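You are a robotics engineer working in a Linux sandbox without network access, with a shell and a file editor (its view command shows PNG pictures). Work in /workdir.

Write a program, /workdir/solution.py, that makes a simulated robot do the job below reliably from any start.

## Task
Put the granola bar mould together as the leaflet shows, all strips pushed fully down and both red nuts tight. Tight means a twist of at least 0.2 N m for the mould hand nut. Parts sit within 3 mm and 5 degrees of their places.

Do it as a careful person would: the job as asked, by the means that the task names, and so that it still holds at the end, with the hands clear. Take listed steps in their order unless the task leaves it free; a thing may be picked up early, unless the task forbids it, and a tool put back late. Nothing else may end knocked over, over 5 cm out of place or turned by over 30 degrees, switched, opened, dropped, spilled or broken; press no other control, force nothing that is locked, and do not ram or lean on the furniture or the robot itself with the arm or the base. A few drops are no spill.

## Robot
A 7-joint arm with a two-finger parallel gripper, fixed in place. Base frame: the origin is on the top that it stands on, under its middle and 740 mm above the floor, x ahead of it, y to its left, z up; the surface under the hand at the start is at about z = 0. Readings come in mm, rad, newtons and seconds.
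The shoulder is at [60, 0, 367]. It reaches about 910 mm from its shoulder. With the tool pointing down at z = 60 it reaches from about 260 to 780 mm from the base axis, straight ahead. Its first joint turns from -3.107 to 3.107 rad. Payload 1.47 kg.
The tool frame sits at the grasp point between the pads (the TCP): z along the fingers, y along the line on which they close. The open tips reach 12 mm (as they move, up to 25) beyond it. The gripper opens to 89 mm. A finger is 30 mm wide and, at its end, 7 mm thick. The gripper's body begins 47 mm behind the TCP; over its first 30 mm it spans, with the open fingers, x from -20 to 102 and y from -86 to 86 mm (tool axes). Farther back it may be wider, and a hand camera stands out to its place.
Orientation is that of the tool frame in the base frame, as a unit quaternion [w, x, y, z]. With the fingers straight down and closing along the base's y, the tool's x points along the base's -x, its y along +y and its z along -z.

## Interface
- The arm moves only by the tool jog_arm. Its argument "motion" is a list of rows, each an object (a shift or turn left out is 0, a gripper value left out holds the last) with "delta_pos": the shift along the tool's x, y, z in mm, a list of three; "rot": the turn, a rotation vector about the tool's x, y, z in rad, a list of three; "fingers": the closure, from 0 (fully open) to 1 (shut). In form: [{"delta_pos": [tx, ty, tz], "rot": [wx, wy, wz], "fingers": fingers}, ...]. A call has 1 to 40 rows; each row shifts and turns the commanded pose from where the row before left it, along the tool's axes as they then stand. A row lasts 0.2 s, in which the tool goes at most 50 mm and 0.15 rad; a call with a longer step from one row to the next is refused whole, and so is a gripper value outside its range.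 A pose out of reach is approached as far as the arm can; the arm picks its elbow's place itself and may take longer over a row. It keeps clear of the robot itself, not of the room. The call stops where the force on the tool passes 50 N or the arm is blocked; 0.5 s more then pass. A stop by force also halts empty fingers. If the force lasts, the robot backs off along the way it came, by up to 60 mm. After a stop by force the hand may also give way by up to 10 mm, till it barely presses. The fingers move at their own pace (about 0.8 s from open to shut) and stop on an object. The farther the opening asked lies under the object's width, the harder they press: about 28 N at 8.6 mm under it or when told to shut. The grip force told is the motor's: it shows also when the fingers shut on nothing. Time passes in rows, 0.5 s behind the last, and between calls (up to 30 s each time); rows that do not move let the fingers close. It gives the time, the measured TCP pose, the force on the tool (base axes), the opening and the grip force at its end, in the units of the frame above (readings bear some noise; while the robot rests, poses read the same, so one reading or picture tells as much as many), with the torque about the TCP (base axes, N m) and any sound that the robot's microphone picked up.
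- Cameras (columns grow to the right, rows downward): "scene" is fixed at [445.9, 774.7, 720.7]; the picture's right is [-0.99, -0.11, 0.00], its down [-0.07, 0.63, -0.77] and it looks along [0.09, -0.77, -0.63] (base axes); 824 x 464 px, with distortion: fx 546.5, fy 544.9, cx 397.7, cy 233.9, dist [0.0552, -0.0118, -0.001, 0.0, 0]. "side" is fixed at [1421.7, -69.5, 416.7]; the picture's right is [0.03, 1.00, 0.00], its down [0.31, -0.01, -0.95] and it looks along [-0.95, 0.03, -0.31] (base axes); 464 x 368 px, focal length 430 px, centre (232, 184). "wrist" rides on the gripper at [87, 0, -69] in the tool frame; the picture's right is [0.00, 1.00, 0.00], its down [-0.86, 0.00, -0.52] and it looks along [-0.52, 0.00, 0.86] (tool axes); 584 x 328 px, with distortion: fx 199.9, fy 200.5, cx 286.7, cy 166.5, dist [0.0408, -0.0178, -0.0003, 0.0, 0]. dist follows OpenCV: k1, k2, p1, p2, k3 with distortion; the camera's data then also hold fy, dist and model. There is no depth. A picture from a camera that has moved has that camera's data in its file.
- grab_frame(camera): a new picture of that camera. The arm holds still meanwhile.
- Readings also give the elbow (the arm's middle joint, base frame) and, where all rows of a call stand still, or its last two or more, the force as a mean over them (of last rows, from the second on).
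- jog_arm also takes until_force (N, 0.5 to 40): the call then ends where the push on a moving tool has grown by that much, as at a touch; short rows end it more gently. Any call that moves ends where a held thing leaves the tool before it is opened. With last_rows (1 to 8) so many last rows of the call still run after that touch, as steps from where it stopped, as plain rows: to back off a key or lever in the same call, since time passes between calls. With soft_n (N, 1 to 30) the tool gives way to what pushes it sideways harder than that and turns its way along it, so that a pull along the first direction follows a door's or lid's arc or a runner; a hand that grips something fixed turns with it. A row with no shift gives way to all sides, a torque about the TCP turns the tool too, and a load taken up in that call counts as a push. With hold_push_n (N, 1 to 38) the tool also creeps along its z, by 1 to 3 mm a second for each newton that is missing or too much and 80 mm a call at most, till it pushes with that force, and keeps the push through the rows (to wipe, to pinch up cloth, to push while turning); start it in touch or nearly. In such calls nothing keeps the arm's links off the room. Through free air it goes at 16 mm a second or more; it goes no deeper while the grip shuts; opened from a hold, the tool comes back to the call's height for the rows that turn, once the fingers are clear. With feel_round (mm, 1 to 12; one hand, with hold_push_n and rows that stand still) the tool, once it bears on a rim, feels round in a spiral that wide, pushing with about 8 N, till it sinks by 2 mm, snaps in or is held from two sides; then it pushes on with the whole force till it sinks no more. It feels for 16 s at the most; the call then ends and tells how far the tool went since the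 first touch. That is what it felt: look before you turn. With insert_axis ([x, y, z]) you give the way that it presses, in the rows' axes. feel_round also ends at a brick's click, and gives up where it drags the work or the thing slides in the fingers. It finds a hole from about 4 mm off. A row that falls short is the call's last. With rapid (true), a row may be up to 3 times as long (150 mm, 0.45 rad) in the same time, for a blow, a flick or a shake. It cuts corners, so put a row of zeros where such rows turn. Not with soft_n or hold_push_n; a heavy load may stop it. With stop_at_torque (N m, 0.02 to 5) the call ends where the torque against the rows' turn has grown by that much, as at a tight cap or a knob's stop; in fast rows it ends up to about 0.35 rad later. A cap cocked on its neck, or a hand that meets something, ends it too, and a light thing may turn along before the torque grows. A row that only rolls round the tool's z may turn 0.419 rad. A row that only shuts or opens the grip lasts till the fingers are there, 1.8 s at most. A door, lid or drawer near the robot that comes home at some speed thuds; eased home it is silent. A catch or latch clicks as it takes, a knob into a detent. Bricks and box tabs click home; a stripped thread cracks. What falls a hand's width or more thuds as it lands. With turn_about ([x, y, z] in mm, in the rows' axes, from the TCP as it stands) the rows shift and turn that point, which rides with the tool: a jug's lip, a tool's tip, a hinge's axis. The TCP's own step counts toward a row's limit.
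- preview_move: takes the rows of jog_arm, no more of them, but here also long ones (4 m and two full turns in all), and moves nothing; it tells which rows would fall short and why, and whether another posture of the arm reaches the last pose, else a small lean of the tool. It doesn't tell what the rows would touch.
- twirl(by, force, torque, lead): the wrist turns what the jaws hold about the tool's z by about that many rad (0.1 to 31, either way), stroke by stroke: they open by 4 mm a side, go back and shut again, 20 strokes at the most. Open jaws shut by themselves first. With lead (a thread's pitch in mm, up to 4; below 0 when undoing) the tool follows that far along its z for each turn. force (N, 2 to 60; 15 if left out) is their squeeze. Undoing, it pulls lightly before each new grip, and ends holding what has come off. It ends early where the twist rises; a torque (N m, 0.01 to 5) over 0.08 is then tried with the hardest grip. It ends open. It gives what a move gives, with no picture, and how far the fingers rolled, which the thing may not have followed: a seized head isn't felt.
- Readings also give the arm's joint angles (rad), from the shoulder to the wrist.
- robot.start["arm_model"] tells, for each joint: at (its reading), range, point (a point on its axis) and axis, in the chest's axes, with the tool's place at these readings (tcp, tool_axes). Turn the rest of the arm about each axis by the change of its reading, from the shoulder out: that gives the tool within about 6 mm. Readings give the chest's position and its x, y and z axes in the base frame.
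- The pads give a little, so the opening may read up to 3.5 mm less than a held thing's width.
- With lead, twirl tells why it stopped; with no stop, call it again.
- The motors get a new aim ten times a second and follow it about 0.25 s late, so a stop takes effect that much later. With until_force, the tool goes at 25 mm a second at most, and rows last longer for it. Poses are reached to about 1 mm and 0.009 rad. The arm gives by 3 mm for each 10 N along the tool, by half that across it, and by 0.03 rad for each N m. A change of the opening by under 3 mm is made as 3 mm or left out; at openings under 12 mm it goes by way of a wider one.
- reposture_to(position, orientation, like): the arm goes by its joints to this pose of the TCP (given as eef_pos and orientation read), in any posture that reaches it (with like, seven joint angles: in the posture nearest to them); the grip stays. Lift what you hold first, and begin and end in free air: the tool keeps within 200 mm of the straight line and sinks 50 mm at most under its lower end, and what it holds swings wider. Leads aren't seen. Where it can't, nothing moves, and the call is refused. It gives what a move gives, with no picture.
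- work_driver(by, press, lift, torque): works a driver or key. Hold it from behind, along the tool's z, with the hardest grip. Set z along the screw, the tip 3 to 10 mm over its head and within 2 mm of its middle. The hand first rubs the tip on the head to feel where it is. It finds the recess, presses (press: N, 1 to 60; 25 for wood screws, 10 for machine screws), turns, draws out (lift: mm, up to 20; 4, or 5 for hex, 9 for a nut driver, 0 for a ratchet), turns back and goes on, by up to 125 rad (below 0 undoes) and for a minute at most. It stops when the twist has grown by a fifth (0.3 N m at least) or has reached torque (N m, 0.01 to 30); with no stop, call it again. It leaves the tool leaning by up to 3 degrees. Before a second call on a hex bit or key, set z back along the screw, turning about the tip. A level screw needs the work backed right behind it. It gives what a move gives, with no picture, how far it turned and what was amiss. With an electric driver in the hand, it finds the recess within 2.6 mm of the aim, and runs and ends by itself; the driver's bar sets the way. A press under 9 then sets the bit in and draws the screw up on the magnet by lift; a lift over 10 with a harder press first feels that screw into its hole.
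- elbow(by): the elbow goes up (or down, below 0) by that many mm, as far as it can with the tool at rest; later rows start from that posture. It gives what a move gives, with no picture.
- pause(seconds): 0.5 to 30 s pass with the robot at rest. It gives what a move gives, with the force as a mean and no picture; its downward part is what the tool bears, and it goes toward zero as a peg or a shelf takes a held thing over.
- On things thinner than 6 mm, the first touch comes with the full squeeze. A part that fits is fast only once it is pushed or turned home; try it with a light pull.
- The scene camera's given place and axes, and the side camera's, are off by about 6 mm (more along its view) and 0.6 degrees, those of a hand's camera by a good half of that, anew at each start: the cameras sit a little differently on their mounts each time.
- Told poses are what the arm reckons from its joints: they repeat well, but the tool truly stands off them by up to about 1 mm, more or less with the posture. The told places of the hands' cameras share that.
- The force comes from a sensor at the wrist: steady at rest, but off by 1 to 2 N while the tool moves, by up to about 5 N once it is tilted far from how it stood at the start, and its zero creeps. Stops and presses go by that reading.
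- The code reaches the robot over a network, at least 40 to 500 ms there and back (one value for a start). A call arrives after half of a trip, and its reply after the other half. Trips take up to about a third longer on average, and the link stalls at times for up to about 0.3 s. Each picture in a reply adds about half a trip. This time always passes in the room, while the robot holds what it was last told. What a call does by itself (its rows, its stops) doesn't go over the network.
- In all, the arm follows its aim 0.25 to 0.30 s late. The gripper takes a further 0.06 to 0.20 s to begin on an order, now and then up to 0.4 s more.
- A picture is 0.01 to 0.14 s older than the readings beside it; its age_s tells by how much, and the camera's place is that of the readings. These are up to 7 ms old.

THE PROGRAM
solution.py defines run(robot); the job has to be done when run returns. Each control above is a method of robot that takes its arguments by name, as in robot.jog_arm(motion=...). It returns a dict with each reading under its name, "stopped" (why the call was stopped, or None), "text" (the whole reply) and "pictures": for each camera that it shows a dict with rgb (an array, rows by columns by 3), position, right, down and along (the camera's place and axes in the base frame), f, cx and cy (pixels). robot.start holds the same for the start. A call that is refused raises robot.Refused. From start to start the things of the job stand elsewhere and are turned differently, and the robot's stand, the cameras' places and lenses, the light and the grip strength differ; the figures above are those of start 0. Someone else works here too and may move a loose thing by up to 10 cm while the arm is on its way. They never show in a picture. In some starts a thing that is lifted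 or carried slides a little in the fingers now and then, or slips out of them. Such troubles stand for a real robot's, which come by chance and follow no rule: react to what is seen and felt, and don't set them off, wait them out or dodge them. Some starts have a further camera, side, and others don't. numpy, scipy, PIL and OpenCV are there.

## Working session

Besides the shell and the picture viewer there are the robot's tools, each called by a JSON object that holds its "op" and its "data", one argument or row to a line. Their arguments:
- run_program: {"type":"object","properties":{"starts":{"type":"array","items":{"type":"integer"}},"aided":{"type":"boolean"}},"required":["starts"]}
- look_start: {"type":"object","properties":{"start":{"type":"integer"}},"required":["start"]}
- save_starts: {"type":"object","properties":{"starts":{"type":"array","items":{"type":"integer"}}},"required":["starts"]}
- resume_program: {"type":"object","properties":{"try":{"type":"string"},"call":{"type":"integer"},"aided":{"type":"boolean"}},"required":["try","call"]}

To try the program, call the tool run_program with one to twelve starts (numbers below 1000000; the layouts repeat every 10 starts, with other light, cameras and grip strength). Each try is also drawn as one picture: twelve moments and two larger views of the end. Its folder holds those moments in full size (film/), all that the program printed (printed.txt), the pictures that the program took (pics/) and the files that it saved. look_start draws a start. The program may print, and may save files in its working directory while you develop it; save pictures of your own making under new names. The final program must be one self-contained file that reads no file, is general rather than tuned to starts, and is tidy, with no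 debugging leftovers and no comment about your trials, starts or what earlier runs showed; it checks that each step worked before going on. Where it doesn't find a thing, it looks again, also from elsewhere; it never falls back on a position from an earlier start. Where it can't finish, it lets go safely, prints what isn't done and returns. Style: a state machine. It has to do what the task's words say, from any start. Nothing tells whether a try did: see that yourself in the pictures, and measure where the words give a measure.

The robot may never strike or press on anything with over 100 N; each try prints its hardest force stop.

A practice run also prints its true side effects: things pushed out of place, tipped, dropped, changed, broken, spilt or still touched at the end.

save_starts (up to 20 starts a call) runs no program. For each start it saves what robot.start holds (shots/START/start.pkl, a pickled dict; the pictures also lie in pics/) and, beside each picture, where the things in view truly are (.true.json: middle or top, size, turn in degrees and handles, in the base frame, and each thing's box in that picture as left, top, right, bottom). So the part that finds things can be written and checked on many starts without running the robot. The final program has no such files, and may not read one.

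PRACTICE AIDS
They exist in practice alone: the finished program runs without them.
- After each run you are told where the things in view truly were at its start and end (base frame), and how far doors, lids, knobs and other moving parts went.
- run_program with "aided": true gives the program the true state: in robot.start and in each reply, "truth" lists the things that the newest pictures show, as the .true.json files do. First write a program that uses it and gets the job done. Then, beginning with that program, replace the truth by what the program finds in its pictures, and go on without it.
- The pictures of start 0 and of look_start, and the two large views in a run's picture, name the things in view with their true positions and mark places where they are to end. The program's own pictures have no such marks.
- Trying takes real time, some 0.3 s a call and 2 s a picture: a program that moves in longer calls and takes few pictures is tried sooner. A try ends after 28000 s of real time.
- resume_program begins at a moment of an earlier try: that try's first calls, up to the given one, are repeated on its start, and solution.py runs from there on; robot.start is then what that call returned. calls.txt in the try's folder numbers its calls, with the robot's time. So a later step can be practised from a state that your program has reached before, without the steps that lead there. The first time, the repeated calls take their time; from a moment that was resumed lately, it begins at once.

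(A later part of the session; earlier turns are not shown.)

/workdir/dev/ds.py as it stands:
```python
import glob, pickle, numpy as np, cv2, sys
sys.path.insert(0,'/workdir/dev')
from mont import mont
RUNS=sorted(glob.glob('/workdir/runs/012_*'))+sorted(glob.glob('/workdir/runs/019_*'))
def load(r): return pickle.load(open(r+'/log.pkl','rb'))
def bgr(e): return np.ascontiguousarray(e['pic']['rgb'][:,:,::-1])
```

```bash
cd /workdir; cat src/b_vision.py
```

```text
# ---------------------------------------------------------------- vision

@dataclass(frozen=True)
class Colour:
    """Channel weights under which a thing outshines what is round it, and its range of hues."""
    weights: tuple
    red: tuple      # log(R / G)
    blue: tuple     # log(B / G)

    def fits(self, rgb):
        red, blue = np.log((rgb[[0, 2]] + 3) / (rgb[1] + 3))
        return self.red[0] < red < self.red[1] and self.blue[0] < blue < self.blue[1]


WHITE = Colour((1.0, -0.3, 0.3), (-0.16, 0.12), (-0.2, 0.16))
MARBLE = Colour((2.2, -1.7, 0.5), (-0.14, 0.12), (-0.2, 0.16))
STEEL = Colour((0.4, 0.4, 0.2), (-0.14, 0.14), (-0.25, 0.14))
GREEN = Colour((-0.9, 1.3, -0.1), (-2.0, -0.25), (-1.5, -0.05))
YELLOW = Colour((0.7, 0.5, -0.8), (-0.06, 0.5), (-4.0, -0.15))
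WOOD = Colour((1.3, 0.0, -0.8), (0.02, 0.34), (-0.65, -0.14))
RED = Colour((1.4, -0.9, -0.3), (0.45, 3.0), (-0.6, 0.4))


def rectangle(length, width, u=0.0, v=0.0, sign=1):
    """Edges as (axis of the normal, place on it, from, to, outward sign); sign -1 is a hollow."""
    return ([(1, v + s * width / 2, u - length / 2, u + length / 2, s * sign) for s in (-1, 1)]
            + [(0, u + s * length / 2, v - width / 2, v + width / 2, s * sign) for s in (-1, 1)])


class Face:
    """The outline of a level face, as edges to search for and as points to fit."""

    def __init__(self, colour, length, width, marks=(), details=(), disc=False):
        self.colour, self.length, self.width, self.disc = colour, length, width, disc
        self.edges = rectangle(length, width) + list(marks)
        rows = []
        if disc:
            self.edges = [(axis, place, -5, 5, sign) for axis, place, _, _, sign in self.edges]
            for k in range(32):
                normal = about_z((k + 0.5) * 360 / 32)[:, 0]
                rows.append([*normal * width / 2, *normal, k // 8])
        else:
            for side, (axis, place, low, high, sign) in enumerate(self.edges + list(details)):
                count = max(3, round((high - low) / 4))
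                for along in np.linspace(low + 1.5, high - 1.5, count):
                    point, normal = np.zeros(3), np.zeros(3)
                    point[axis], point[1 - axis], normal[axis] = place, along, sign
                    rows.append([*point, *normal, side])
        rows = np.array(rows)
        self.points, self.normals, self.sides = rows[:, :3], rows[:, 3:6], rows[:, 6].astype(int)
        self.inside = self.points[self.sides < 4] - self.normals[self.sides < 4] * min(width / 2, 4)

    @staticmethod
    def placed(points, pose):
        return points @ about_z(pose[3]).T + pose[:3]


class View:
    """A hand-camera picture.

    mount corrects the told camera by a shift and a turn in its own axes. screens are boxes that
    hide what lies behind them, each as the pose of its top, its length, width and height.
    """

    def __init__(self, picture, mount, screens=()):
        self.picture, self.mount, self.screens = picture, mount, screens
        self.rgb = np.asarray(picture['rgb'], np.float32)
        axes = np.array([picture['right'], picture['down'], picture['along']], float).T
        self.axes = Rotation.from_matrix(axes).as_matrix()
        self.place = np.array(picture['position'], float)

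    def project(self, points, mount=None):
        mount = self.mount if mount is None else mount
        pic = self.picture
        local = ((points - self.place) @ self.axes - mount[:3]) @ turn(mount[3:6])
        depth = np.maximum(local[..., 2], 1e-3)
        x, y = np.clip(local[..., 0] / depth, -2, 2), np.clip(local[..., 1] / depth, -2, 2)
        k1, k2, p1, p2 = pic.get('dist', (0, 0, 0, 0))[:4]
        r2 = np.minimum(x * x + y * y, 3.2)
        gain = 1 + k1 * r2 + k2 * r2 * r2
        column = x * gain + 2 * p1 * x * y + p2 * (r2 + 2 * x * x)
        row = y * gain + 2 * p2 * x * y + p1 * (r2 + 2 * y * y)
        return np.stack([pic['f'] * column + pic['cx'], pic.get('fy', pic['f']) * row + pic['cy']], -1)

    def shows(self, pixels, margin=2):
        size = vec(*self.rgb.shape[1::-1]) - 1
        return ((pixels > margin) & (pixels < size - margin)).all(-1)

    def hides(self, points):
        hidden = np.zeros(len(points), bool)
        for pose, length, width, height in self.screens:
            local = (points - pose[:3]) @ about_z(pose[3])
            ray = (self.place - points) @ about_z(pose[3]) + 1e-9
            low = (vec(-length / 2, -width / 2, -height) - local) / ray
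            high = (vec(length / 2, width / 2, 0) - local) / ray
            hidden |= np.maximum(np.minimum(low, high).max(1), 0) < np.maximum(low, high).min(1)
        return hidden

    def sample(self, pixels):
        pixels = pixels.astype(np.float32)
        return cv2.remap(self.rgb, pixels[..., 0], pixels[..., 1], cv2.INTER_LINEAR,
                         borderMode=cv2.BORDER_REPLICATE)

    def colour_of(self, face, pose):
        pixels = self.project(face.placed(face.inside, pose))
        pixels = pixels[self.shows(pixels)]
        return np.median(self.sample(pixels[None])[0], 0) if len(pixels) else np.zeros(3)

    def edge_points(self, face, pose, reach):
        """Seeks the edge within reach pixels of each outline point: place, normal, whether seen."""
        points = face.placed(face.points, pose)
        normals = face.normals @ about_z(pose[3]).T
        pixels = self.project(points)
        along = self.project(points + np.cross(normals, UP) * 0.5) - pixels
        along /= np.linalg.norm(along, axis=1, keepdims=True) + 1e-9
        across = along[:, ::-1] * vec(-1, 1)
        across *= np.sign(((self.project(points + normals * 0.5) - pixels) * across).sum(1))[:, None]
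        steps = np.arange(-reach - 1.75, reach + 1.76, 0.25)
        line = pixels[:, None] + steps[None, :, None] * across[:, None]
        rgb = np.mean([self.sample(line + k * along[:, None]) for k in (-0.8, 0, 0.8)], 0)
        level = rgb @ vec(*face.colour.weights)
        fall, steps = level[:, :-6] - level[:, 6:], steps[3:-3]
        best = (fall * np.exp(-0.5 * (steps / reach) ** 2))[:, 4:-4].argmax(1) + 4
        index = np.arange(len(best))
        near = best[:, None] + np.arange(-4, 5)
        strength = fall[index, best]
        weight = np.maximum(fall[index[:, None], near] - 0.5 * strength[:, None], 0) + 1e-9
        shift = (weight * steps[near]).sum(1) / weight.sum(1)
        seen = self.shows(pixels) & ~self.hides(points) & (strength > 3 + 0.035 * rgb[index, best + 3].max(1))
        return pixels + shift[:, None] * across, across, seen

    def top_view(self, z, centre, half, cell):
        """The picture laid out on the plane at height z, and which cells it covers."""
        span = np.arange(-half, half + 1) * cell
        x, y = np.meshgrid(span + centre[0], span + centre[1])
        pixels = self.project(np.stack([x, y, np.full_like(x, z)], -1))
        return self.sample(pixels), self.shows(pixels, 0)

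    def search(self, face, z, centre, radius, count=8, least=0.42):
        """Rough poses of the face at height z, from a top view of the picture turned step by step."""
        cell = 2.0
        half = int((radius + math.hypot(face.length, face.width) / 2 + 10) / cell)
        rgb, shown = self.top_view(z, centre, half, cell)
        level = cv2.GaussianBlur(rgb @ np.float32(face.colour.weights), (0, 0), 0.6)
        level[~shown] = np.nan
        size, inner = level.shape, int(radius / cell)
        best, headings = np.zeros((2 * inner + 1,) * 2, np.float32), np.zeros((2 * inner + 1,) * 2)
        pieces = []
        for axis, place, low, high, sign in face.edges:
            cuts = [low, high]
            if high - low > 60:
                cuts[1:1] = np.linspace(low + 10, high - 10, math.ceil((high - low) / 70) + 1)
            pieces += [(axis, place, (a + b) / 2, b - a, sign) for a, b in zip(cuts, cuts[1:])]
        for heading in (0,) if face.disc else np.arange(0, 180, 2.0):
            turned = cv2.warpAffine(level, cv2.getRotationMatrix2D((half, half), heading, 1), size)
            falls = [np.nan_to_num(np.roll(turned, 1, axis) - np.roll(turned, -1, axis)) for axis in (1, 0)]
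            falls = [fall / (np.abs(fall) + 20) for fall in falls]
            means, scores = {}, []
            for axis, place, middle, length, sign in pieces:
                key = axis, max(1, round(length / cell) - 2) | 1
                if key not in means:
                    means[key] = cv2.blur(falls[axis], (key[1], 1) if axis else (1, key[1]))
                column, row = (middle, place) if axis else (place, middle)
                corner = (half + column / cell, half + row / cell)
                scores.append(sign * cv2.getRectSubPix(means[key], best.shape, corner))
            score = np.mean(scores, 0)
            score = cv2.warpAffine(score, cv2.getRotationMatrix2D((inner, inner), -heading, 1), best.shape)
            headings[score > best] = heading
            best = np.maximum(best, score)
        poses = []
        while len(poses) < count and best.max() > least:
            row, column = np.unravel_index(best.argmax(), best.shape)
            poses.append((vec(centre[0] + (column - inner) * cell, centre[1] + (row - inner) * cell,
                              z, headings[row, column]), float(best.max())))
            box = (float(column), float(row)), (1.6 * face.length / cell, (face.width + 20) / cell), poses[-1][0][3]
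            cv2.fillConvexPoly(best, np.int32(np.round(cv2.boxPoints(box))), 0)
        return poses


@dataclass
class Match:
    """A fitted face, with the share of each side's outline points that lie on an edge."""
    face: Face
    pose: np.ndarray
    support: np.ndarray
    mount: np.ndarray
    score: float = 0.0


def fit(views, face, pose, slack=1.5, reaches=(3, 2, 1.5), calibrate=False):
    """Fits the outline to the edges. slack is the doubt in the height; calibrate frees the mount."""
    start = np.concatenate([pose, [0.0], views[0].mount])
    doubt = vec(30, 30, slack, 0.01 if face.disc else 20, 0.5 if face.disc else 0.2, 5, 5, 5, 0.01, 0.01, 0.01)
    free = 11 if calibrate else 5
    state = start.copy()
    for reach in reaches:
        if calibrate:
            for view in views:
                view.mount = state[5:].copy()
        found = [view.edge_points(face, state[:4], reach) for view in views]
        seen = np.concatenate([item[2] for item in found])

        def misses(values):
            points = face.placed(face.points, values[:4])
            return np.concatenate([((edge - view.project(points, values[5:])) * across).sum(1) - values[4]
                                   for view, (edge, across, _) in zip(views, found)])

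        miss = misses(state)
        slopes = np.stack([(misses(state + nudge) - miss) * 100 for nudge in np.diag(doubt / 100)[:free]], 1)
        step = np.zeros(free)
        for scale in np.geomspace(reach, reach / 5, 8):
            weight = seen / (1 + ((miss + slopes @ step) / scale) ** 2) ** 2 / 0.5 ** 2
            step = -np.linalg.solve(slopes.T @ (slopes * weight[:, None]) + np.eye(free),
                                    slopes.T @ (weight * miss) + ((state - start) / doubt)[:free])
        state[:free] += step * doubt[:free]
    good = (seen & (np.abs(misses(state)) < 0.8)).reshape(len(views), -1).mean(0)
    return Match(face, state[:4], np.bincount(face.sides, good) / np.bincount(face.sides), state[5:])


def sightings(view, face, z, centre, radius, slack=1.5, least=0.42):
    """The places where the face shows in its own colour and with both long sides, best first."""
    matches = []
    for pose, score in view.search(face, z, centre, radius, least=least):
        match = fit([view], face, pose, slack)
        match.score = score
        if match.support[:2].min() > 0.25 and match.support[:2].mean() > 0.5:
            if face.colour.fits(view.colour_of(face, match.pose)):
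                matches.append(match)
    return matches


@dataclass
class Patch:
    """The outline that a thing casts, from the camera, on a level plane."""
    camera: np.ndarray
    outline: np.ndarray
    pose: np.ndarray
    sharpness: float

    def squatness(self):
        """How much wider than long the patch is, and the heading of its broad end."""
        moments = cv2.moments(np.float32(self.outline - self.pose[:2]))
        spread, ways = np.linalg.eigh([[moments['mu20'], moments['mu11']], [moments['mu11'], moments['mu02']]])
        x, y = ways[:, 0]
        skew = np.dot([moments[key] for key in ('mu30', 'mu21', 'mu12', 'mu03')],
                      [x ** 3, 3 * x * x * y, 3 * x * y * y, y ** 3])
        return math.sqrt(spread[1] / spread[0]), azimuth(-np.sign(skew) * ways[:, 0])


def patches(view, colour, size, z, centre, radius):
    """What may be a part of that colour and size, however it lies; the sharpest first."""
    half, cell = 250, radius / 250
    rgb, shown = view.top_view(z, centre, half, cell)
    level = np.log(cv2.GaussianBlur(np.maximum(rgb @ np.float32(colour.weights), 0), (0, 0), 0.8) + 40)
    slope = np.hypot(*np.gradient(level)) / cell
    camera, found = view.place + view.axes @ view.mount[:3], []
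    for threshold in np.arange(level.min(), level.max(), 0.05):
        for contour in cv2.findContours(np.uint8(shown & (level > threshold)), cv2.RETR_LIST,
                                        cv2.CHAIN_APPROX_NONE)[0]:
            middle, sides, angle = cv2.minAreaRect(contour)
            if not (0.9 * size[0] < max(sides) * cell < 1.1 * size[0] + 15 and min(sides) * cell < size[1] + 15
                    and cv2.contourArea(contour, oriented=True) < -0.6 * sides[0] * sides[1]):
                continue
            inside = cv2.fillPoly(np.zeros(level.shape, np.uint8), [contour], 1) > 0
            if colour.fits(np.median(rgb[inside], 0)):
                cells = contour[:, 0]
                pose = vec(*centre[:2] + (vec(*middle) - half) * cell, z, angle + 90 * (sides[0] < sides[1]))
                found.append(Patch(camera, centre[:2] + (cells - half) * cell, pose,
                                   np.percentile(slope[cells[:, 1], cells[:, 0]], 30)))
    distinct = []
    for patch in sorted(found, key=lambda patch: -patch.sharpness):
        if patch.sharpness > 0.03 and all(apart(patch.pose, other.pose) > 20 for other in distinct):
            distinct.append(patch)
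    return distinct


def corners(size, middle, axes):
    return middle + (np.array(list(itertools.product((-0.5, 0.5), repeat=3))) * size) @ axes.T


def fit_box(size, outlines, heading):
    """The middle, heading, pitch and roll of a box that casts these patches, and the mean miss."""
    x, y, z = outlines[0].pose[:3]
    heading += wrap(outlines[0].pose[3] - heading, 180)
    ways = np.array([about_z(heading + angle)[:2, 0] for angle in (0, 80, 90, 100, 180, 260, 270, 280)]).T

    def misses(values):
        points, rows = corners(size, values[:3], tilted(*values[3:6])), []
        for patch in outlines:
            cast = patch.camera + (points - patch.camera) * (z - patch.camera[2]) / (points - patch.camera)[:, 2:]
            rows.append((cast[:, :2] @ ways).max(0) + math.tanh(values[6]) - (patch.outline @ ways).max(0))
        return np.concatenate(rows)

    best = min((least_squares(misses, [x, y, z, heading, 0, roll, 0], loss='cauchy', f_scale=1.0)
                for roll in range(-75, 90, 30)), key=lambda result: result.cost)
    return best.x[:3], best.x[3], best.x[4], wrap(best.x[5], 180), np.minimum(np.abs(best.fun), 5).mean()
```

```bash
cd /workdir; cat dev/wrap.py dev/drop.py dev/d1.py dev/st.sh dev/x5.py dev/x5a.py; ls runs | tail -20
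```

```text
# ======== development logging (not part of the final program)
import sys, pickle, time, traceback
np.set_printoptions(precision=2, suppress=True, linewidth=200)
class Spy:
    def __init__(s, robot):
        s._r = robot; s.start = robot.start; s.Refused = robot.Refused; s.log = []; s.n = 0; s.state = ''; s.last = robot.start
    def __getattr__(s, name):
        def f(**kw):
            s.n += 1
            rep = getattr(s._r, name)(**kw)
            if name == 'grab_frame':
                s.log.append(dict(tag=s.state, n=s.n, cam=kw['camera'], pic=rep['pictures'][kw['camera']], p=np.array(s.last['eef_pos']), q=s.last['orientation'], w=s.last['gripper_width'], truth=rep.get('truth'), mount=s.job.mount))
                print('   %d pic %d' % (s.n, len(s.log) - 1))
            elif 'eef_pos' in rep:
                s.last = rep
                print('   %d %s' % (s.n, name if name != 'jog_arm' else len(kw['motion'])), {k: v for k, v in kw.items() if k in ('until_force', 'hold_push_n', 'stop_at_torque')} or '', rep['eef_pos'], 'F', rep['ft_force'], 'Tz', rep['torque'][2], 'w', rep['gripper_width'], 't', rep['time'], 'J', np.round(np.degrees(rep['joint angles'])).astype(int), (rep['stopped'] or '')[:75], rep.get('heard') or '')
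            return rep
        return f
_fit = fit
def fit(views, face, pose, *a, **k):
    m = _fit(views, face, pose, *a, **k)
    if sys._getframe(1).f_code.co_name != 'sightings': print('  fit', sys._getframe(1).f_code.co_name, m.pose, m.support[:6], m.mount * vec(1, 1, 1, 1000, 1000, 1000) if k.get('calibrate') else '')
    return m
_fit_box = fit_box
def fit_box(size, outlines, heading):
    r = _fit_box(size, outlines, heading); print('  box', r[0], np.array(r[1:]), [round(float(p.sharpness), 2) for p in outlines]); return r
def restore(job, n, mount, slab, table, jaw=0.5):
    job.placed, job.todo = JOBS[:n], JOBS[n:]; job.mount = vec(*mount) / vec(1, 1, 1, 1000, 1000, 1000); job.slab = vec(*slab); job.table = table; job.jaw_offset = jaw; job.eye = vec(87, 0, -69)
def run_from(job, state, stop=lambda job, state: False):
    while state is not State.DONE and not stop(job, state):
        try: state = getattr(job, state.name.lower())()
        except Dropped: state = job.after_drop(state)
        except (Setback, job.robot.Refused) as why: state = job.after_setback(state, why)
def spy_on(cls):
    for st in State:
        if hasattr(cls, st.name.lower()):
            def mk(g, st):
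                def h(self):
                    self.robot.state = st.name; print('STATE', st.name, self.todo[0].part.name if self.todo else '', 'call', self.robot.n, self.target if st.name in ("AIM", "GRASP", "INSPECT", "STUDY_NUT", "TIP_NUT") else (self.slab, 'table %.1f jaw %.2f' % (self.table, self.jaw_offset)) if st.name == 'SEAT' else '')
                    return g(self)
                return h
            setattr(cls, st.name.lower(), mk(getattr(cls, st.name.lower()), st))
spy_on(Assembly)
def run(robot):
    out = sys.stdout; sys.stdout = open('out.txt', 'w'); spy = Spy(robot)
    try:
        spy.job = Assembly(spy); dev_main(spy.job)
    except Exception: traceback.print_exc(file=sys.stdout)
    finally:
        pickle.dump(spy.log, open('log.pkl', 'wb')); sys.stdout.close(); sys.stdout = out
        L = [l.rstrip() for l in open('out.txt') if not l.startswith((' ', 'STATE')) and 'is in place' not in l]
        print('\n'.join(L[-14:]))
def dev_main(job): job.run()
# practice only: forces drops, to exercise the recovery
def dev_main(job):
    arm = job.arm; rng = np.random.default_rng(int(abs(job.robot.start['eef_pos'][0] * 1000 + job.robot.start['eef_pos'][1] * 10)) + SEED)
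    plan = {int(i): float(rng.choice([rng.uniform(15, 60), rng.uniform(60, 140), rng.uniform(140, 400)], p=[.2, .7, .1])) for i in WHICH(rng)}
    print('PLAN', plan); follow = arm.follow; gone = [0.0]
    def dropping(way, settle=0, **options):
        k = len(job.placed)
        if arm.held_width is None: gone[0] = 0.0
        elif k in plan and job.robot.state in ('GRASP', 'CARRY'):
            for i in range(1, len(way)):
                gone[0] += np.linalg.norm(way[i][0] - way[i - 1][0])
                if gone[0] > plan[k]:
                    del plan[k]; follow(way[:i + 1]); w = arm.held_width; arm.held_width = None
                    arm.move(arm.aim, arm.aim_axes @ turn([rng.uniform(-.03, .03), rng.uniform(-.1, .1), 0]), settle=0)
                    arm.fingers(w + 10); print('FORCED DROP', job.job.part.name, arm.place); arm.rise(25); arm.rebase(); raise Dropped()
        return follow(way, settle, **options)
    arm.follow = dropping
    run_from(job, State.SURVEY, lambda job, state: len(job.placed) >= UNTIL)
SEED = 0; UNTIL = 9
WHICH = lambda rng: [rng.integers(0, 3), rng.integers(3, 5), rng.integers(5, 9)]
#!/bin/bash
# st.sh run from to : states, pictures and messages only
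grep -v "^   [0-9]* [0-9]* [[{ ]\|^   [0-9]* reposture\|^  fit \(watch\|grasp\|calib\)" /workdir/runs/$1/out.txt | awk '/^   [0-9]+ pic/{printf " p%s", $3; next} /^STATE/{printf "\n%s", $0; next} {printf " | %s", $0}' | sed 's/STATE //; s/(array([^)]*).*jaw[^)]*)//; s/  */ /g; s/np.float64//g' | awk -v a=${2:-1} -v b=${3:-999} 'NR>=a && NR<=b {print NR": "substr($0,1,210)}'
# flip practice: resume with a strip held flat
def dev_main(job):
    restore(job, N, MOUNT, SLABP, TABLE)
    job.arm.held_width = job.arm.width; job.upset.add(job.job.part); job.last_seen[BAR] = vec(270, 40, 24, 0)
    job.hold = Hold(vec(*job.arm.place, 135), job.arm.place.copy(), job.arm.axes.copy())
    f = job.arm.fingers
    def fingers(o, **k):
        f(o, **k)
        if job.robot.state in ('FLIP', 'STAND'): job.look()
    job.arm.fingers = fingers
    run_from(job, State.FLIP, lambda job, state: len(job.placed) > N + 1 or job.setbacks > 3)
N = 7; MOUNT = (0.87, -0.63, 1.11, -6.21, -1.96, 0.18); SLABP = (463.65, -74.42, 21.5, 135.05); TABLE = -0.5
031_start20
031_start22
031_start24
032_start40
032_start42
032_start44
032_start46
033_start40
033_start44
033_start46
033_start47
034_start44
035_start44
036_start44
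037_start40
037_start44
037_start48
037_start51
037_start52
037_start53
```

```bash
cd /workdir; dev/st.sh 037_start40 | sed -n 20,50p; echo; dev/st.sh 037_start53 | sed -n 24,48p; grep "fit calibrate" runs/037_start40/out.txt runs/037_start53/out.txt runs/037_start51/out.txt; for s in 40 53 51; do grep "STATE SEAT" runs/037_start$s/out.txt | tail -1; done
```

```text
20: SEEK long rail call 107 p20
21: AIM long rail call 112 [ 640.88 -298.39 38.15 131.67] p21
22: GRASP long rail call 115 [ 641.65 -298.95 38.62 131.62] p22
23: CARRY long rail call 122 p23
24: SEAT long rail call 125 
25: CHECK long rail call 132 | long rail is in place
26: SEEK end wall call 138 p24
27: AIM end wall call 143 [ 777.64 -172.85 32.65 132.08] p25
28: GRASP end wall call 146 [ 778.44 -173.39 31.73 131.93] p26
29: CARRY end wall call 153 | FORCED DROP end wall [ 736.8 -146. 180.5] | end wall: slipped out of the fingers in CARRY
30: SEEK end wall call 158 p27
31: INSPECT end wall call 162 [ 749.28 -153.96 12.8 135. ] p28 p29 p30 p31 | box [ 749.23 -153.69 17.87] [-45.77 7.66 -10.93 0.38] [0.24, 0.24, 0.22, 0.19]
32: RETRIEVE end wall call 177 | RETRIEVE: the fingers did not shut on the end wall
33: INSPECT end wall call 185 [ 749.23 -153.69 32.87 -45.77] p32 p33 p34 p35 | box [ 752.34 -151.48 17.44] [-45. 7.79 -11.4 0.35] [0.23, 0.22, 0.19, 0.15]
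34: RETRIEVE end wall call 201 | RETRIEVE: the fingers did not shut on the end wall
35: INSPECT end wall call 208 [ 752.34 -151.48 32.44 -45. ] p36 p37 p38 p39 | box [ 753.69 -148.93 16.89] [-45.36 7.12 -10.16 0.46] [0.19, 0.22, 0.2, 0.16]
36: RETRIEVE end wall call 225 | RETRIEVE: the fingers did not shut on the end wall
37: INSPECT end wall call 232 [ 753.69 -148.93 31.89 -45.36] p40 p41 p42 p43 | box [ 754.69 -145.2 17.36] [-45.52 7.74 -12.53 0.53] [0.18, 0.21, 0.18, 0.14]
38: RETRIEVE end wall call 248 | RETRIEVE: the fingers did not shut on the end wall
39: INSPECT end wall call 255 [ 754.69 -145.2 32.36 -45.52] p44 p45 p46 p47 | box [ 756.82 -142.91 17.18] [-45.49 7.09 -10.62 0.35] [0.19, 0.2, 0.18, 0.14]
40: RETRIEVE end wall call 271 | RETRIEVE: the fingers did not shut on the end wall
41: INSPECT end wall call 278 [ 756.82 -142.91 32.18 -45.49] p48 p49 p50 p51 | box [ 759.26 -140.47 16.6 ] [-45.63 7.15 -10.83 0.48] [0.21, 0.24, 0.19, 0.15]
42: RETRIEVE end wall call 295 | RETRIEVE: the fingers did not shut on the end wall
43: INSPECT end wall call 302 [ 759.26 -140.47 31.6 -45.63] p52 p53 p54 p55 | box [ 760.9 -137.22 17.19] [-44.95 7.51 -11.37 0.49] [0.22, 0.22, 0.19, 0.15]
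44: RETRIEVE end wall call 318 | RETRIEVE: the fingers did not shut on the end wall
45: INSPECT end wall call 325 [ 760.9 -137.22 32.19 -44.95] p56 p57 p58 p59 | box [ 764.8 -134.72 16.86] [-45.2 7.01 -9.5 0.34] [0.21, 0.22, 0.17, 0.14]
46: RETRIEVE end wall call 341 | RETRIEVE: the fingers did not shut on the end wall
47: INSPECT end wall call 348 [ 764.8 -134.72 31.86 -45.2 ] p60 p61 p62 p63 | box [ 765.77 -132.32 16.82] [-45.63 7.13 -11.06 0.53] [0.21, 0.23, 0.21, 0.15]
48: RETRIEVE end wall call 365 | RETRIEVE: the fingers did not shut on the end wall
49: INSPECT end wall call 372 [ 765.77 -132.32 31.82 -45.63] p64 p65 p66 p67 | box [ 767.8 -129.8 16.71] [-45.5 6.97 -12.06 0.37] [0.21, 0.22, 0.18, 0.14]
50: RETRIEVE end wall call 388 | RETRIEVE: the fingers did not shut on the end wall

24: SEAT long rail call 124 
25: CHECK long rail call 131 | long rail is in place
26: SEEK end wall call 137 p24
27: AIM end wall call 142 [ 796.18 -188.15 33.38 132.71] p25
28: GRASP end wall call 145 [ 796.61 -188.35 33.76 132.68] p26
29: CARRY end wall call 152 p27
30: SEAT end wall call 155 
31: CHECK end wall call 162 | end wall is in place
32: SEEK end wall call 168 p28
33: AIM end wall call 173 [ 750.5 -230.25 33.31 132.7 ] p29
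34: GRASP end wall call 176 [ 750.75 -230.14 33.44 132.65] p30
35: CARRY end wall call 183 | FORCED DROP end wall [ 731. -208.8 151.4] | end wall: slipped out of the fingers in CARRY
36: SEEK end wall call 187 p31
37: INSPECT end wall call 191 [ 751.31 -242.81 13.7 133.03] p32 p33 p34 p35 | box [ 751.13 -243.32 18.98] [-46.56 -0.03 8.55 0.54] [0.27, 0.27, 0.24, 0.19]
38: RETRIEVE end wall call 206 | RETRIEVE: the fingers did not shut on the end wall
39: INSPECT end wall call 223 [ 751.13 -243.32 33.98 -46.56] p36 p37 p38 p39 | box [ 750.41 -243.49 19.87] [-46.94 1.53 -13.42 0.89] [0.23, 0.2, 0.14, 0.11]
40: RETRIEVE end wall call 239 | RETRIEVE: the fingers did not shut on the end wall
41: INSPECT end wall call 246 [ 750.41 -243.49 34.87 -46.94] p40 p41 p42 p43 | box [ 753.56 -241. 19.02] [-48.47 1.58 -12.6 0.67] [0.26, 0.25, 0.16, 0.13]
42: RETRIEVE end wall call 263 | RETRIEVE: the fingers did not shut on the end wall
43: INSPECT end wall call 270 [ 753.56 -241. 34.02 -48.47] p44 p45 p46 p47 | box [ 756.34 -238.25 18.94] [-48.12 1.8 -13.07 0.88] [0.22, 0.2, 0.13, 0.12]
44: RETRIEVE end wall call 286 | RETRIEVE: the fingers did not shut on the end wall
45: INSPECT end wall call 293 [ 756.34 -238.25 33.94 -48.12] p48 p49 p50 p51 | box [ 758.81 -235.26 19.35] [-48. 2.58 -17.44 0.89] [0.21, 0.19, 0.14, 0.12]
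46: RETRIEVE end wall call 309 | RETRIEVE: the fingers did not shut on the end wall
47: INSPECT end wall call 316 [ 758.81 -235.26 34.35 -48. ] p52 p53 p54 p55 | box [ 761.4 -233.47 19.13] [-48.98 1.56 -12.57 0.98] [0.22, 0.2, 0.16, 0.13]
48: RETRIEVE end wall call 333 | RETRIEVE: the fingers did not shut on the end wall
runs/037_start40/out.txt:  fit calibrate [462.66 -73.45  20.84 135.04] [0.9  0.95 0.94 0.86 0.99 0.99] [-0.54  0.79  6.74  1.05  2.59  1.55]
runs/037_start40/out.txt:  fit calibrate [462.69 -73.43  20.88 135.09] [0.83 0.96 0.94 0.86 1.   0.99] [-0.65  0.79  6.83  0.94  3.27  0.73]
runs/037_start53/out.txt:  fit calibrate [463.2  -74.29  21.7  134.9 ] [0.9  0.97 0.94 0.83 0.99 0.98] [ 1.65 -5.49  3.51 -4.67  4.13  5.91]
runs/037_start53/out.txt:  fit calibrate [463.22 -74.28  21.71 134.96] [0.89 0.97 0.95 0.85 1.   0.99] [ 1.46 -5.59  3.51 -5.11  5.04  5.1 ]
runs/037_start51/out.txt:  fit calibrate [463.23 -73.96  21.41 135.04] [0.88 0.95 0.93 0.88 0.99 0.99] [ -4.45   1.59   3.45 -12.57  -0.45   0.39]
runs/037_start51/out.txt:  fit calibrate [463.2  -73.91  21.48 135.05] [0.84 0.96 0.93 0.87 1.   0.99] [ -4.69   2.23   3.37 -10.63   0.18   0.49]
STATE SEAT long rail call 125 (array([462.51, -73.66,  20.8 , 135.11]), 'table -1.2 jaw -0.09')
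STATE SEAT end wall call 155 (array([463.19, -74.39,  21.7 , 135.  ]), 'table -0.3 jaw -0.08')
STATE SEAT divider call 269 (array([463.15, -74.25,  21.3 , 135.02]), 'table -0.7 jaw 0.47')
```

```bash
cd /workdir; cat dev/sh.py dev/lib.py; dev/st.sh 037_start51 | sed -n 55,110p
```

```text
from lib import *
import glob
r=glob.glob('/workdir/runs/'+sys.argv[1]+'*')[0]; L=load(r); idx=[int(x) for x in sys.argv[2].split(',')]
sc=float(sys.argv[3]) if len(sys.argv)>3 else 1.3; cols=int(sys.argv[4]) if len(sys.argv)>4 else 2
mont([bgr(L[i]) for i in idx],'/workdir/v/a.png',cols,sc,['%d %s'%(i,L[i]['tag']) for i in idx])
import sys,time; sys.path.insert(0,'/workdir/dev')
from ds import *
np.set_printoptions(precision=2, suppress=True, linewidth=200)
for f in ('a_head','b_vision','c_parts','d_arm','e_job'): exec(compile(open('/workdir/src/%s.py'%f).read(),f,'exec'))
def tpose(t,z): return vec(t['centre'][0],t['centre'][1],z,t['yaw'])
def draw(view,ms,sc=2):
    im=cv2.resize(np.ascontiguousarray(view.rgb[:,:,::-1]).astype(np.uint8),None,fx=sc,fy=sc,interpolation=cv2.INTER_CUBIC)
    for face,pose in ms:
        for p in view.project(face.placed(face.points,pose)): cv2.circle(im,tuple(np.round((p+.5)*sc-.5).astype(int).tolist()),1,(255,0,255),-1)
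    return im
55: AIM divider call 287 [ 724.31 -255.86 33.11 129.47] p44
56: GRASP divider call 290 [ 725.02 -257.01 33.02 129.53] p45
57: CARRY divider call 297 | FORCED DROP divider [ 707.3 -236.6 151.5] | divider: slipped out of the fingers in CARRY
58: SEEK divider call 301 p46
59: INSPECT divider call 305 [ 757.5 -242.12 13.3 121.61] p47 p48 p49 p50 | box [ 756.56 -242.14 14.87] [-58.49 2.78 13.75 0.82] [0.36, 0.29, 0.33, 0.26]
60: RETRIEVE divider call 320 | RETRIEVE: the fingers did not shut on the divider
61: INSPECT divider call 348 [ 756.56 -242.14 29.87 -58.49] p51 p52 p53 p54 | box [ 756.7 -242.03 15.21] [-58.59 2.52 13.07 0.58] [0.33, 0.31, 0.3, 0.24]
62: RETRIEVE divider call 364 | RETRIEVE: the fingers did not shut on the divider
63: INSPECT divider call 391 [ 756.7 -242.03 30.21 -58.59] p55 p56 p57 p58 | box [ 755.5 -242.64 11.15] [-58.66 5.13 -20.36 1.66] [0.27, 0.28, 0.25, 0.21]
64: RETRIEVE divider call 408 | RETRIEVE: the fingers did not shut on the divider
65: INSPECT divider call 415 [ 755.5 -242.64 26.15 -58.66] p59 p60 p61 p62 | box [ 749.49 -239.19 33.7 ] [-60.66 -4.64 39.49 1.88] [0.27, 0.26, 0.25, 0.23]
66: RETRIEVE divider call 431 
67: LAY_FLAT divider call 438 | divider: slipped out of the fingers in LAY_FLAT
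68: SEEK divider call 442 p63
69: INSPECT divider call 447 [524.69 -0.43 13.3 135.97] p64 p65 p66 p67 p68 | box [524.52 -1.17 3.64] [-44.16 0.19 -11.73 0.32] [0.15, 0.16, 0.15, 0.11]
70: RETRIEVE divider call 458 | RETRIEVE: the fingers find no room beside the divider
71: INSPECT divider call 484 [524.52 -1.17 18.64 -44.16] p69 p70 p71 p72 p73 | box [524.53 -1.38 4.01] [-43.97 -1.13 -8.01 0.28] [0.18, 0.18, 0.16, 0.12]
72: RETRIEVE divider call 502 | RETRIEVE: the arm fell short of its aim (out of reach)
73: INSPECT divider call 519 [524.53 -1.38 19.01 -43.97] | INSPECT: the arm fell short of its aim (out of reach)
74: SEEK divider call 520 p74
75: INSPECT divider call 525 [525.76 7.72 13.3 145.41] p75 p76 p77 p78 p79 p80 p81 | box [526.29 7.94 7.23] [-34.05 -0.34 -13.79 0.58] [0.12, 0.12, 0.12, 0.1]
76: RETRIEVE divider call 541 | RETRIEVE: the fingers find no room beside the divider
77: INSPECT divider call 567 [526.29 7.94 22.23 -34.05] p82 p83 p84 p85 p86 | box [526.44 7.68 6.16] [-34.57 0.37 -12.52 0.48] [0.12, 0.13, 0.12, 0.11]
78: RETRIEVE divider call 585 | RETRIEVE: the fingers find no room beside the divider
79: INSPECT divider call 611 [526.44 7.68 21.16 -34.57] p87 p88 p89 p90 p91 | box [526.24 7.42 6.1 ] [-34.66 0.22 -9.17 0.57] [0.12, 0.14, 0.12, 0.11]
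80: RETRIEVE divider call 628 | RETRIEVE: the arm fell short of its aim (out of reach)
81: INSPECT divider call 645 [526.24 7.42 21.1 -34.66] | INSPECT: the arm fell short of its aim (out of reach)
82: FINISH divider call 646 | not done: divider, divider, pressing plate, clamp bar, nut, nut
```

```bash
cd /workdir/dev; python3 sh.py 037_start40 28,31 1.5 1; cp ../v/a.png ../v/a1.png; python3 sh.py 037_start53 32,35 1.5 1; cp ../v/a.png ../v/a2.png; python3 sh.py 037_start51 47,64 1.5 1; cp ../v/a.png ../v/a3.png; python3 -c "
import cv2,numpy as np
cv2.imwrite('/workdir/v/a.png', cv2.resize(np.hstack([cv2.imread('/workdir/v/a%d.png'%i) for i in (1,2,3)]),None,fx=.75,fy=.75,interpolation=cv2.INTER_AREA))"
```

```text
(no output)
```

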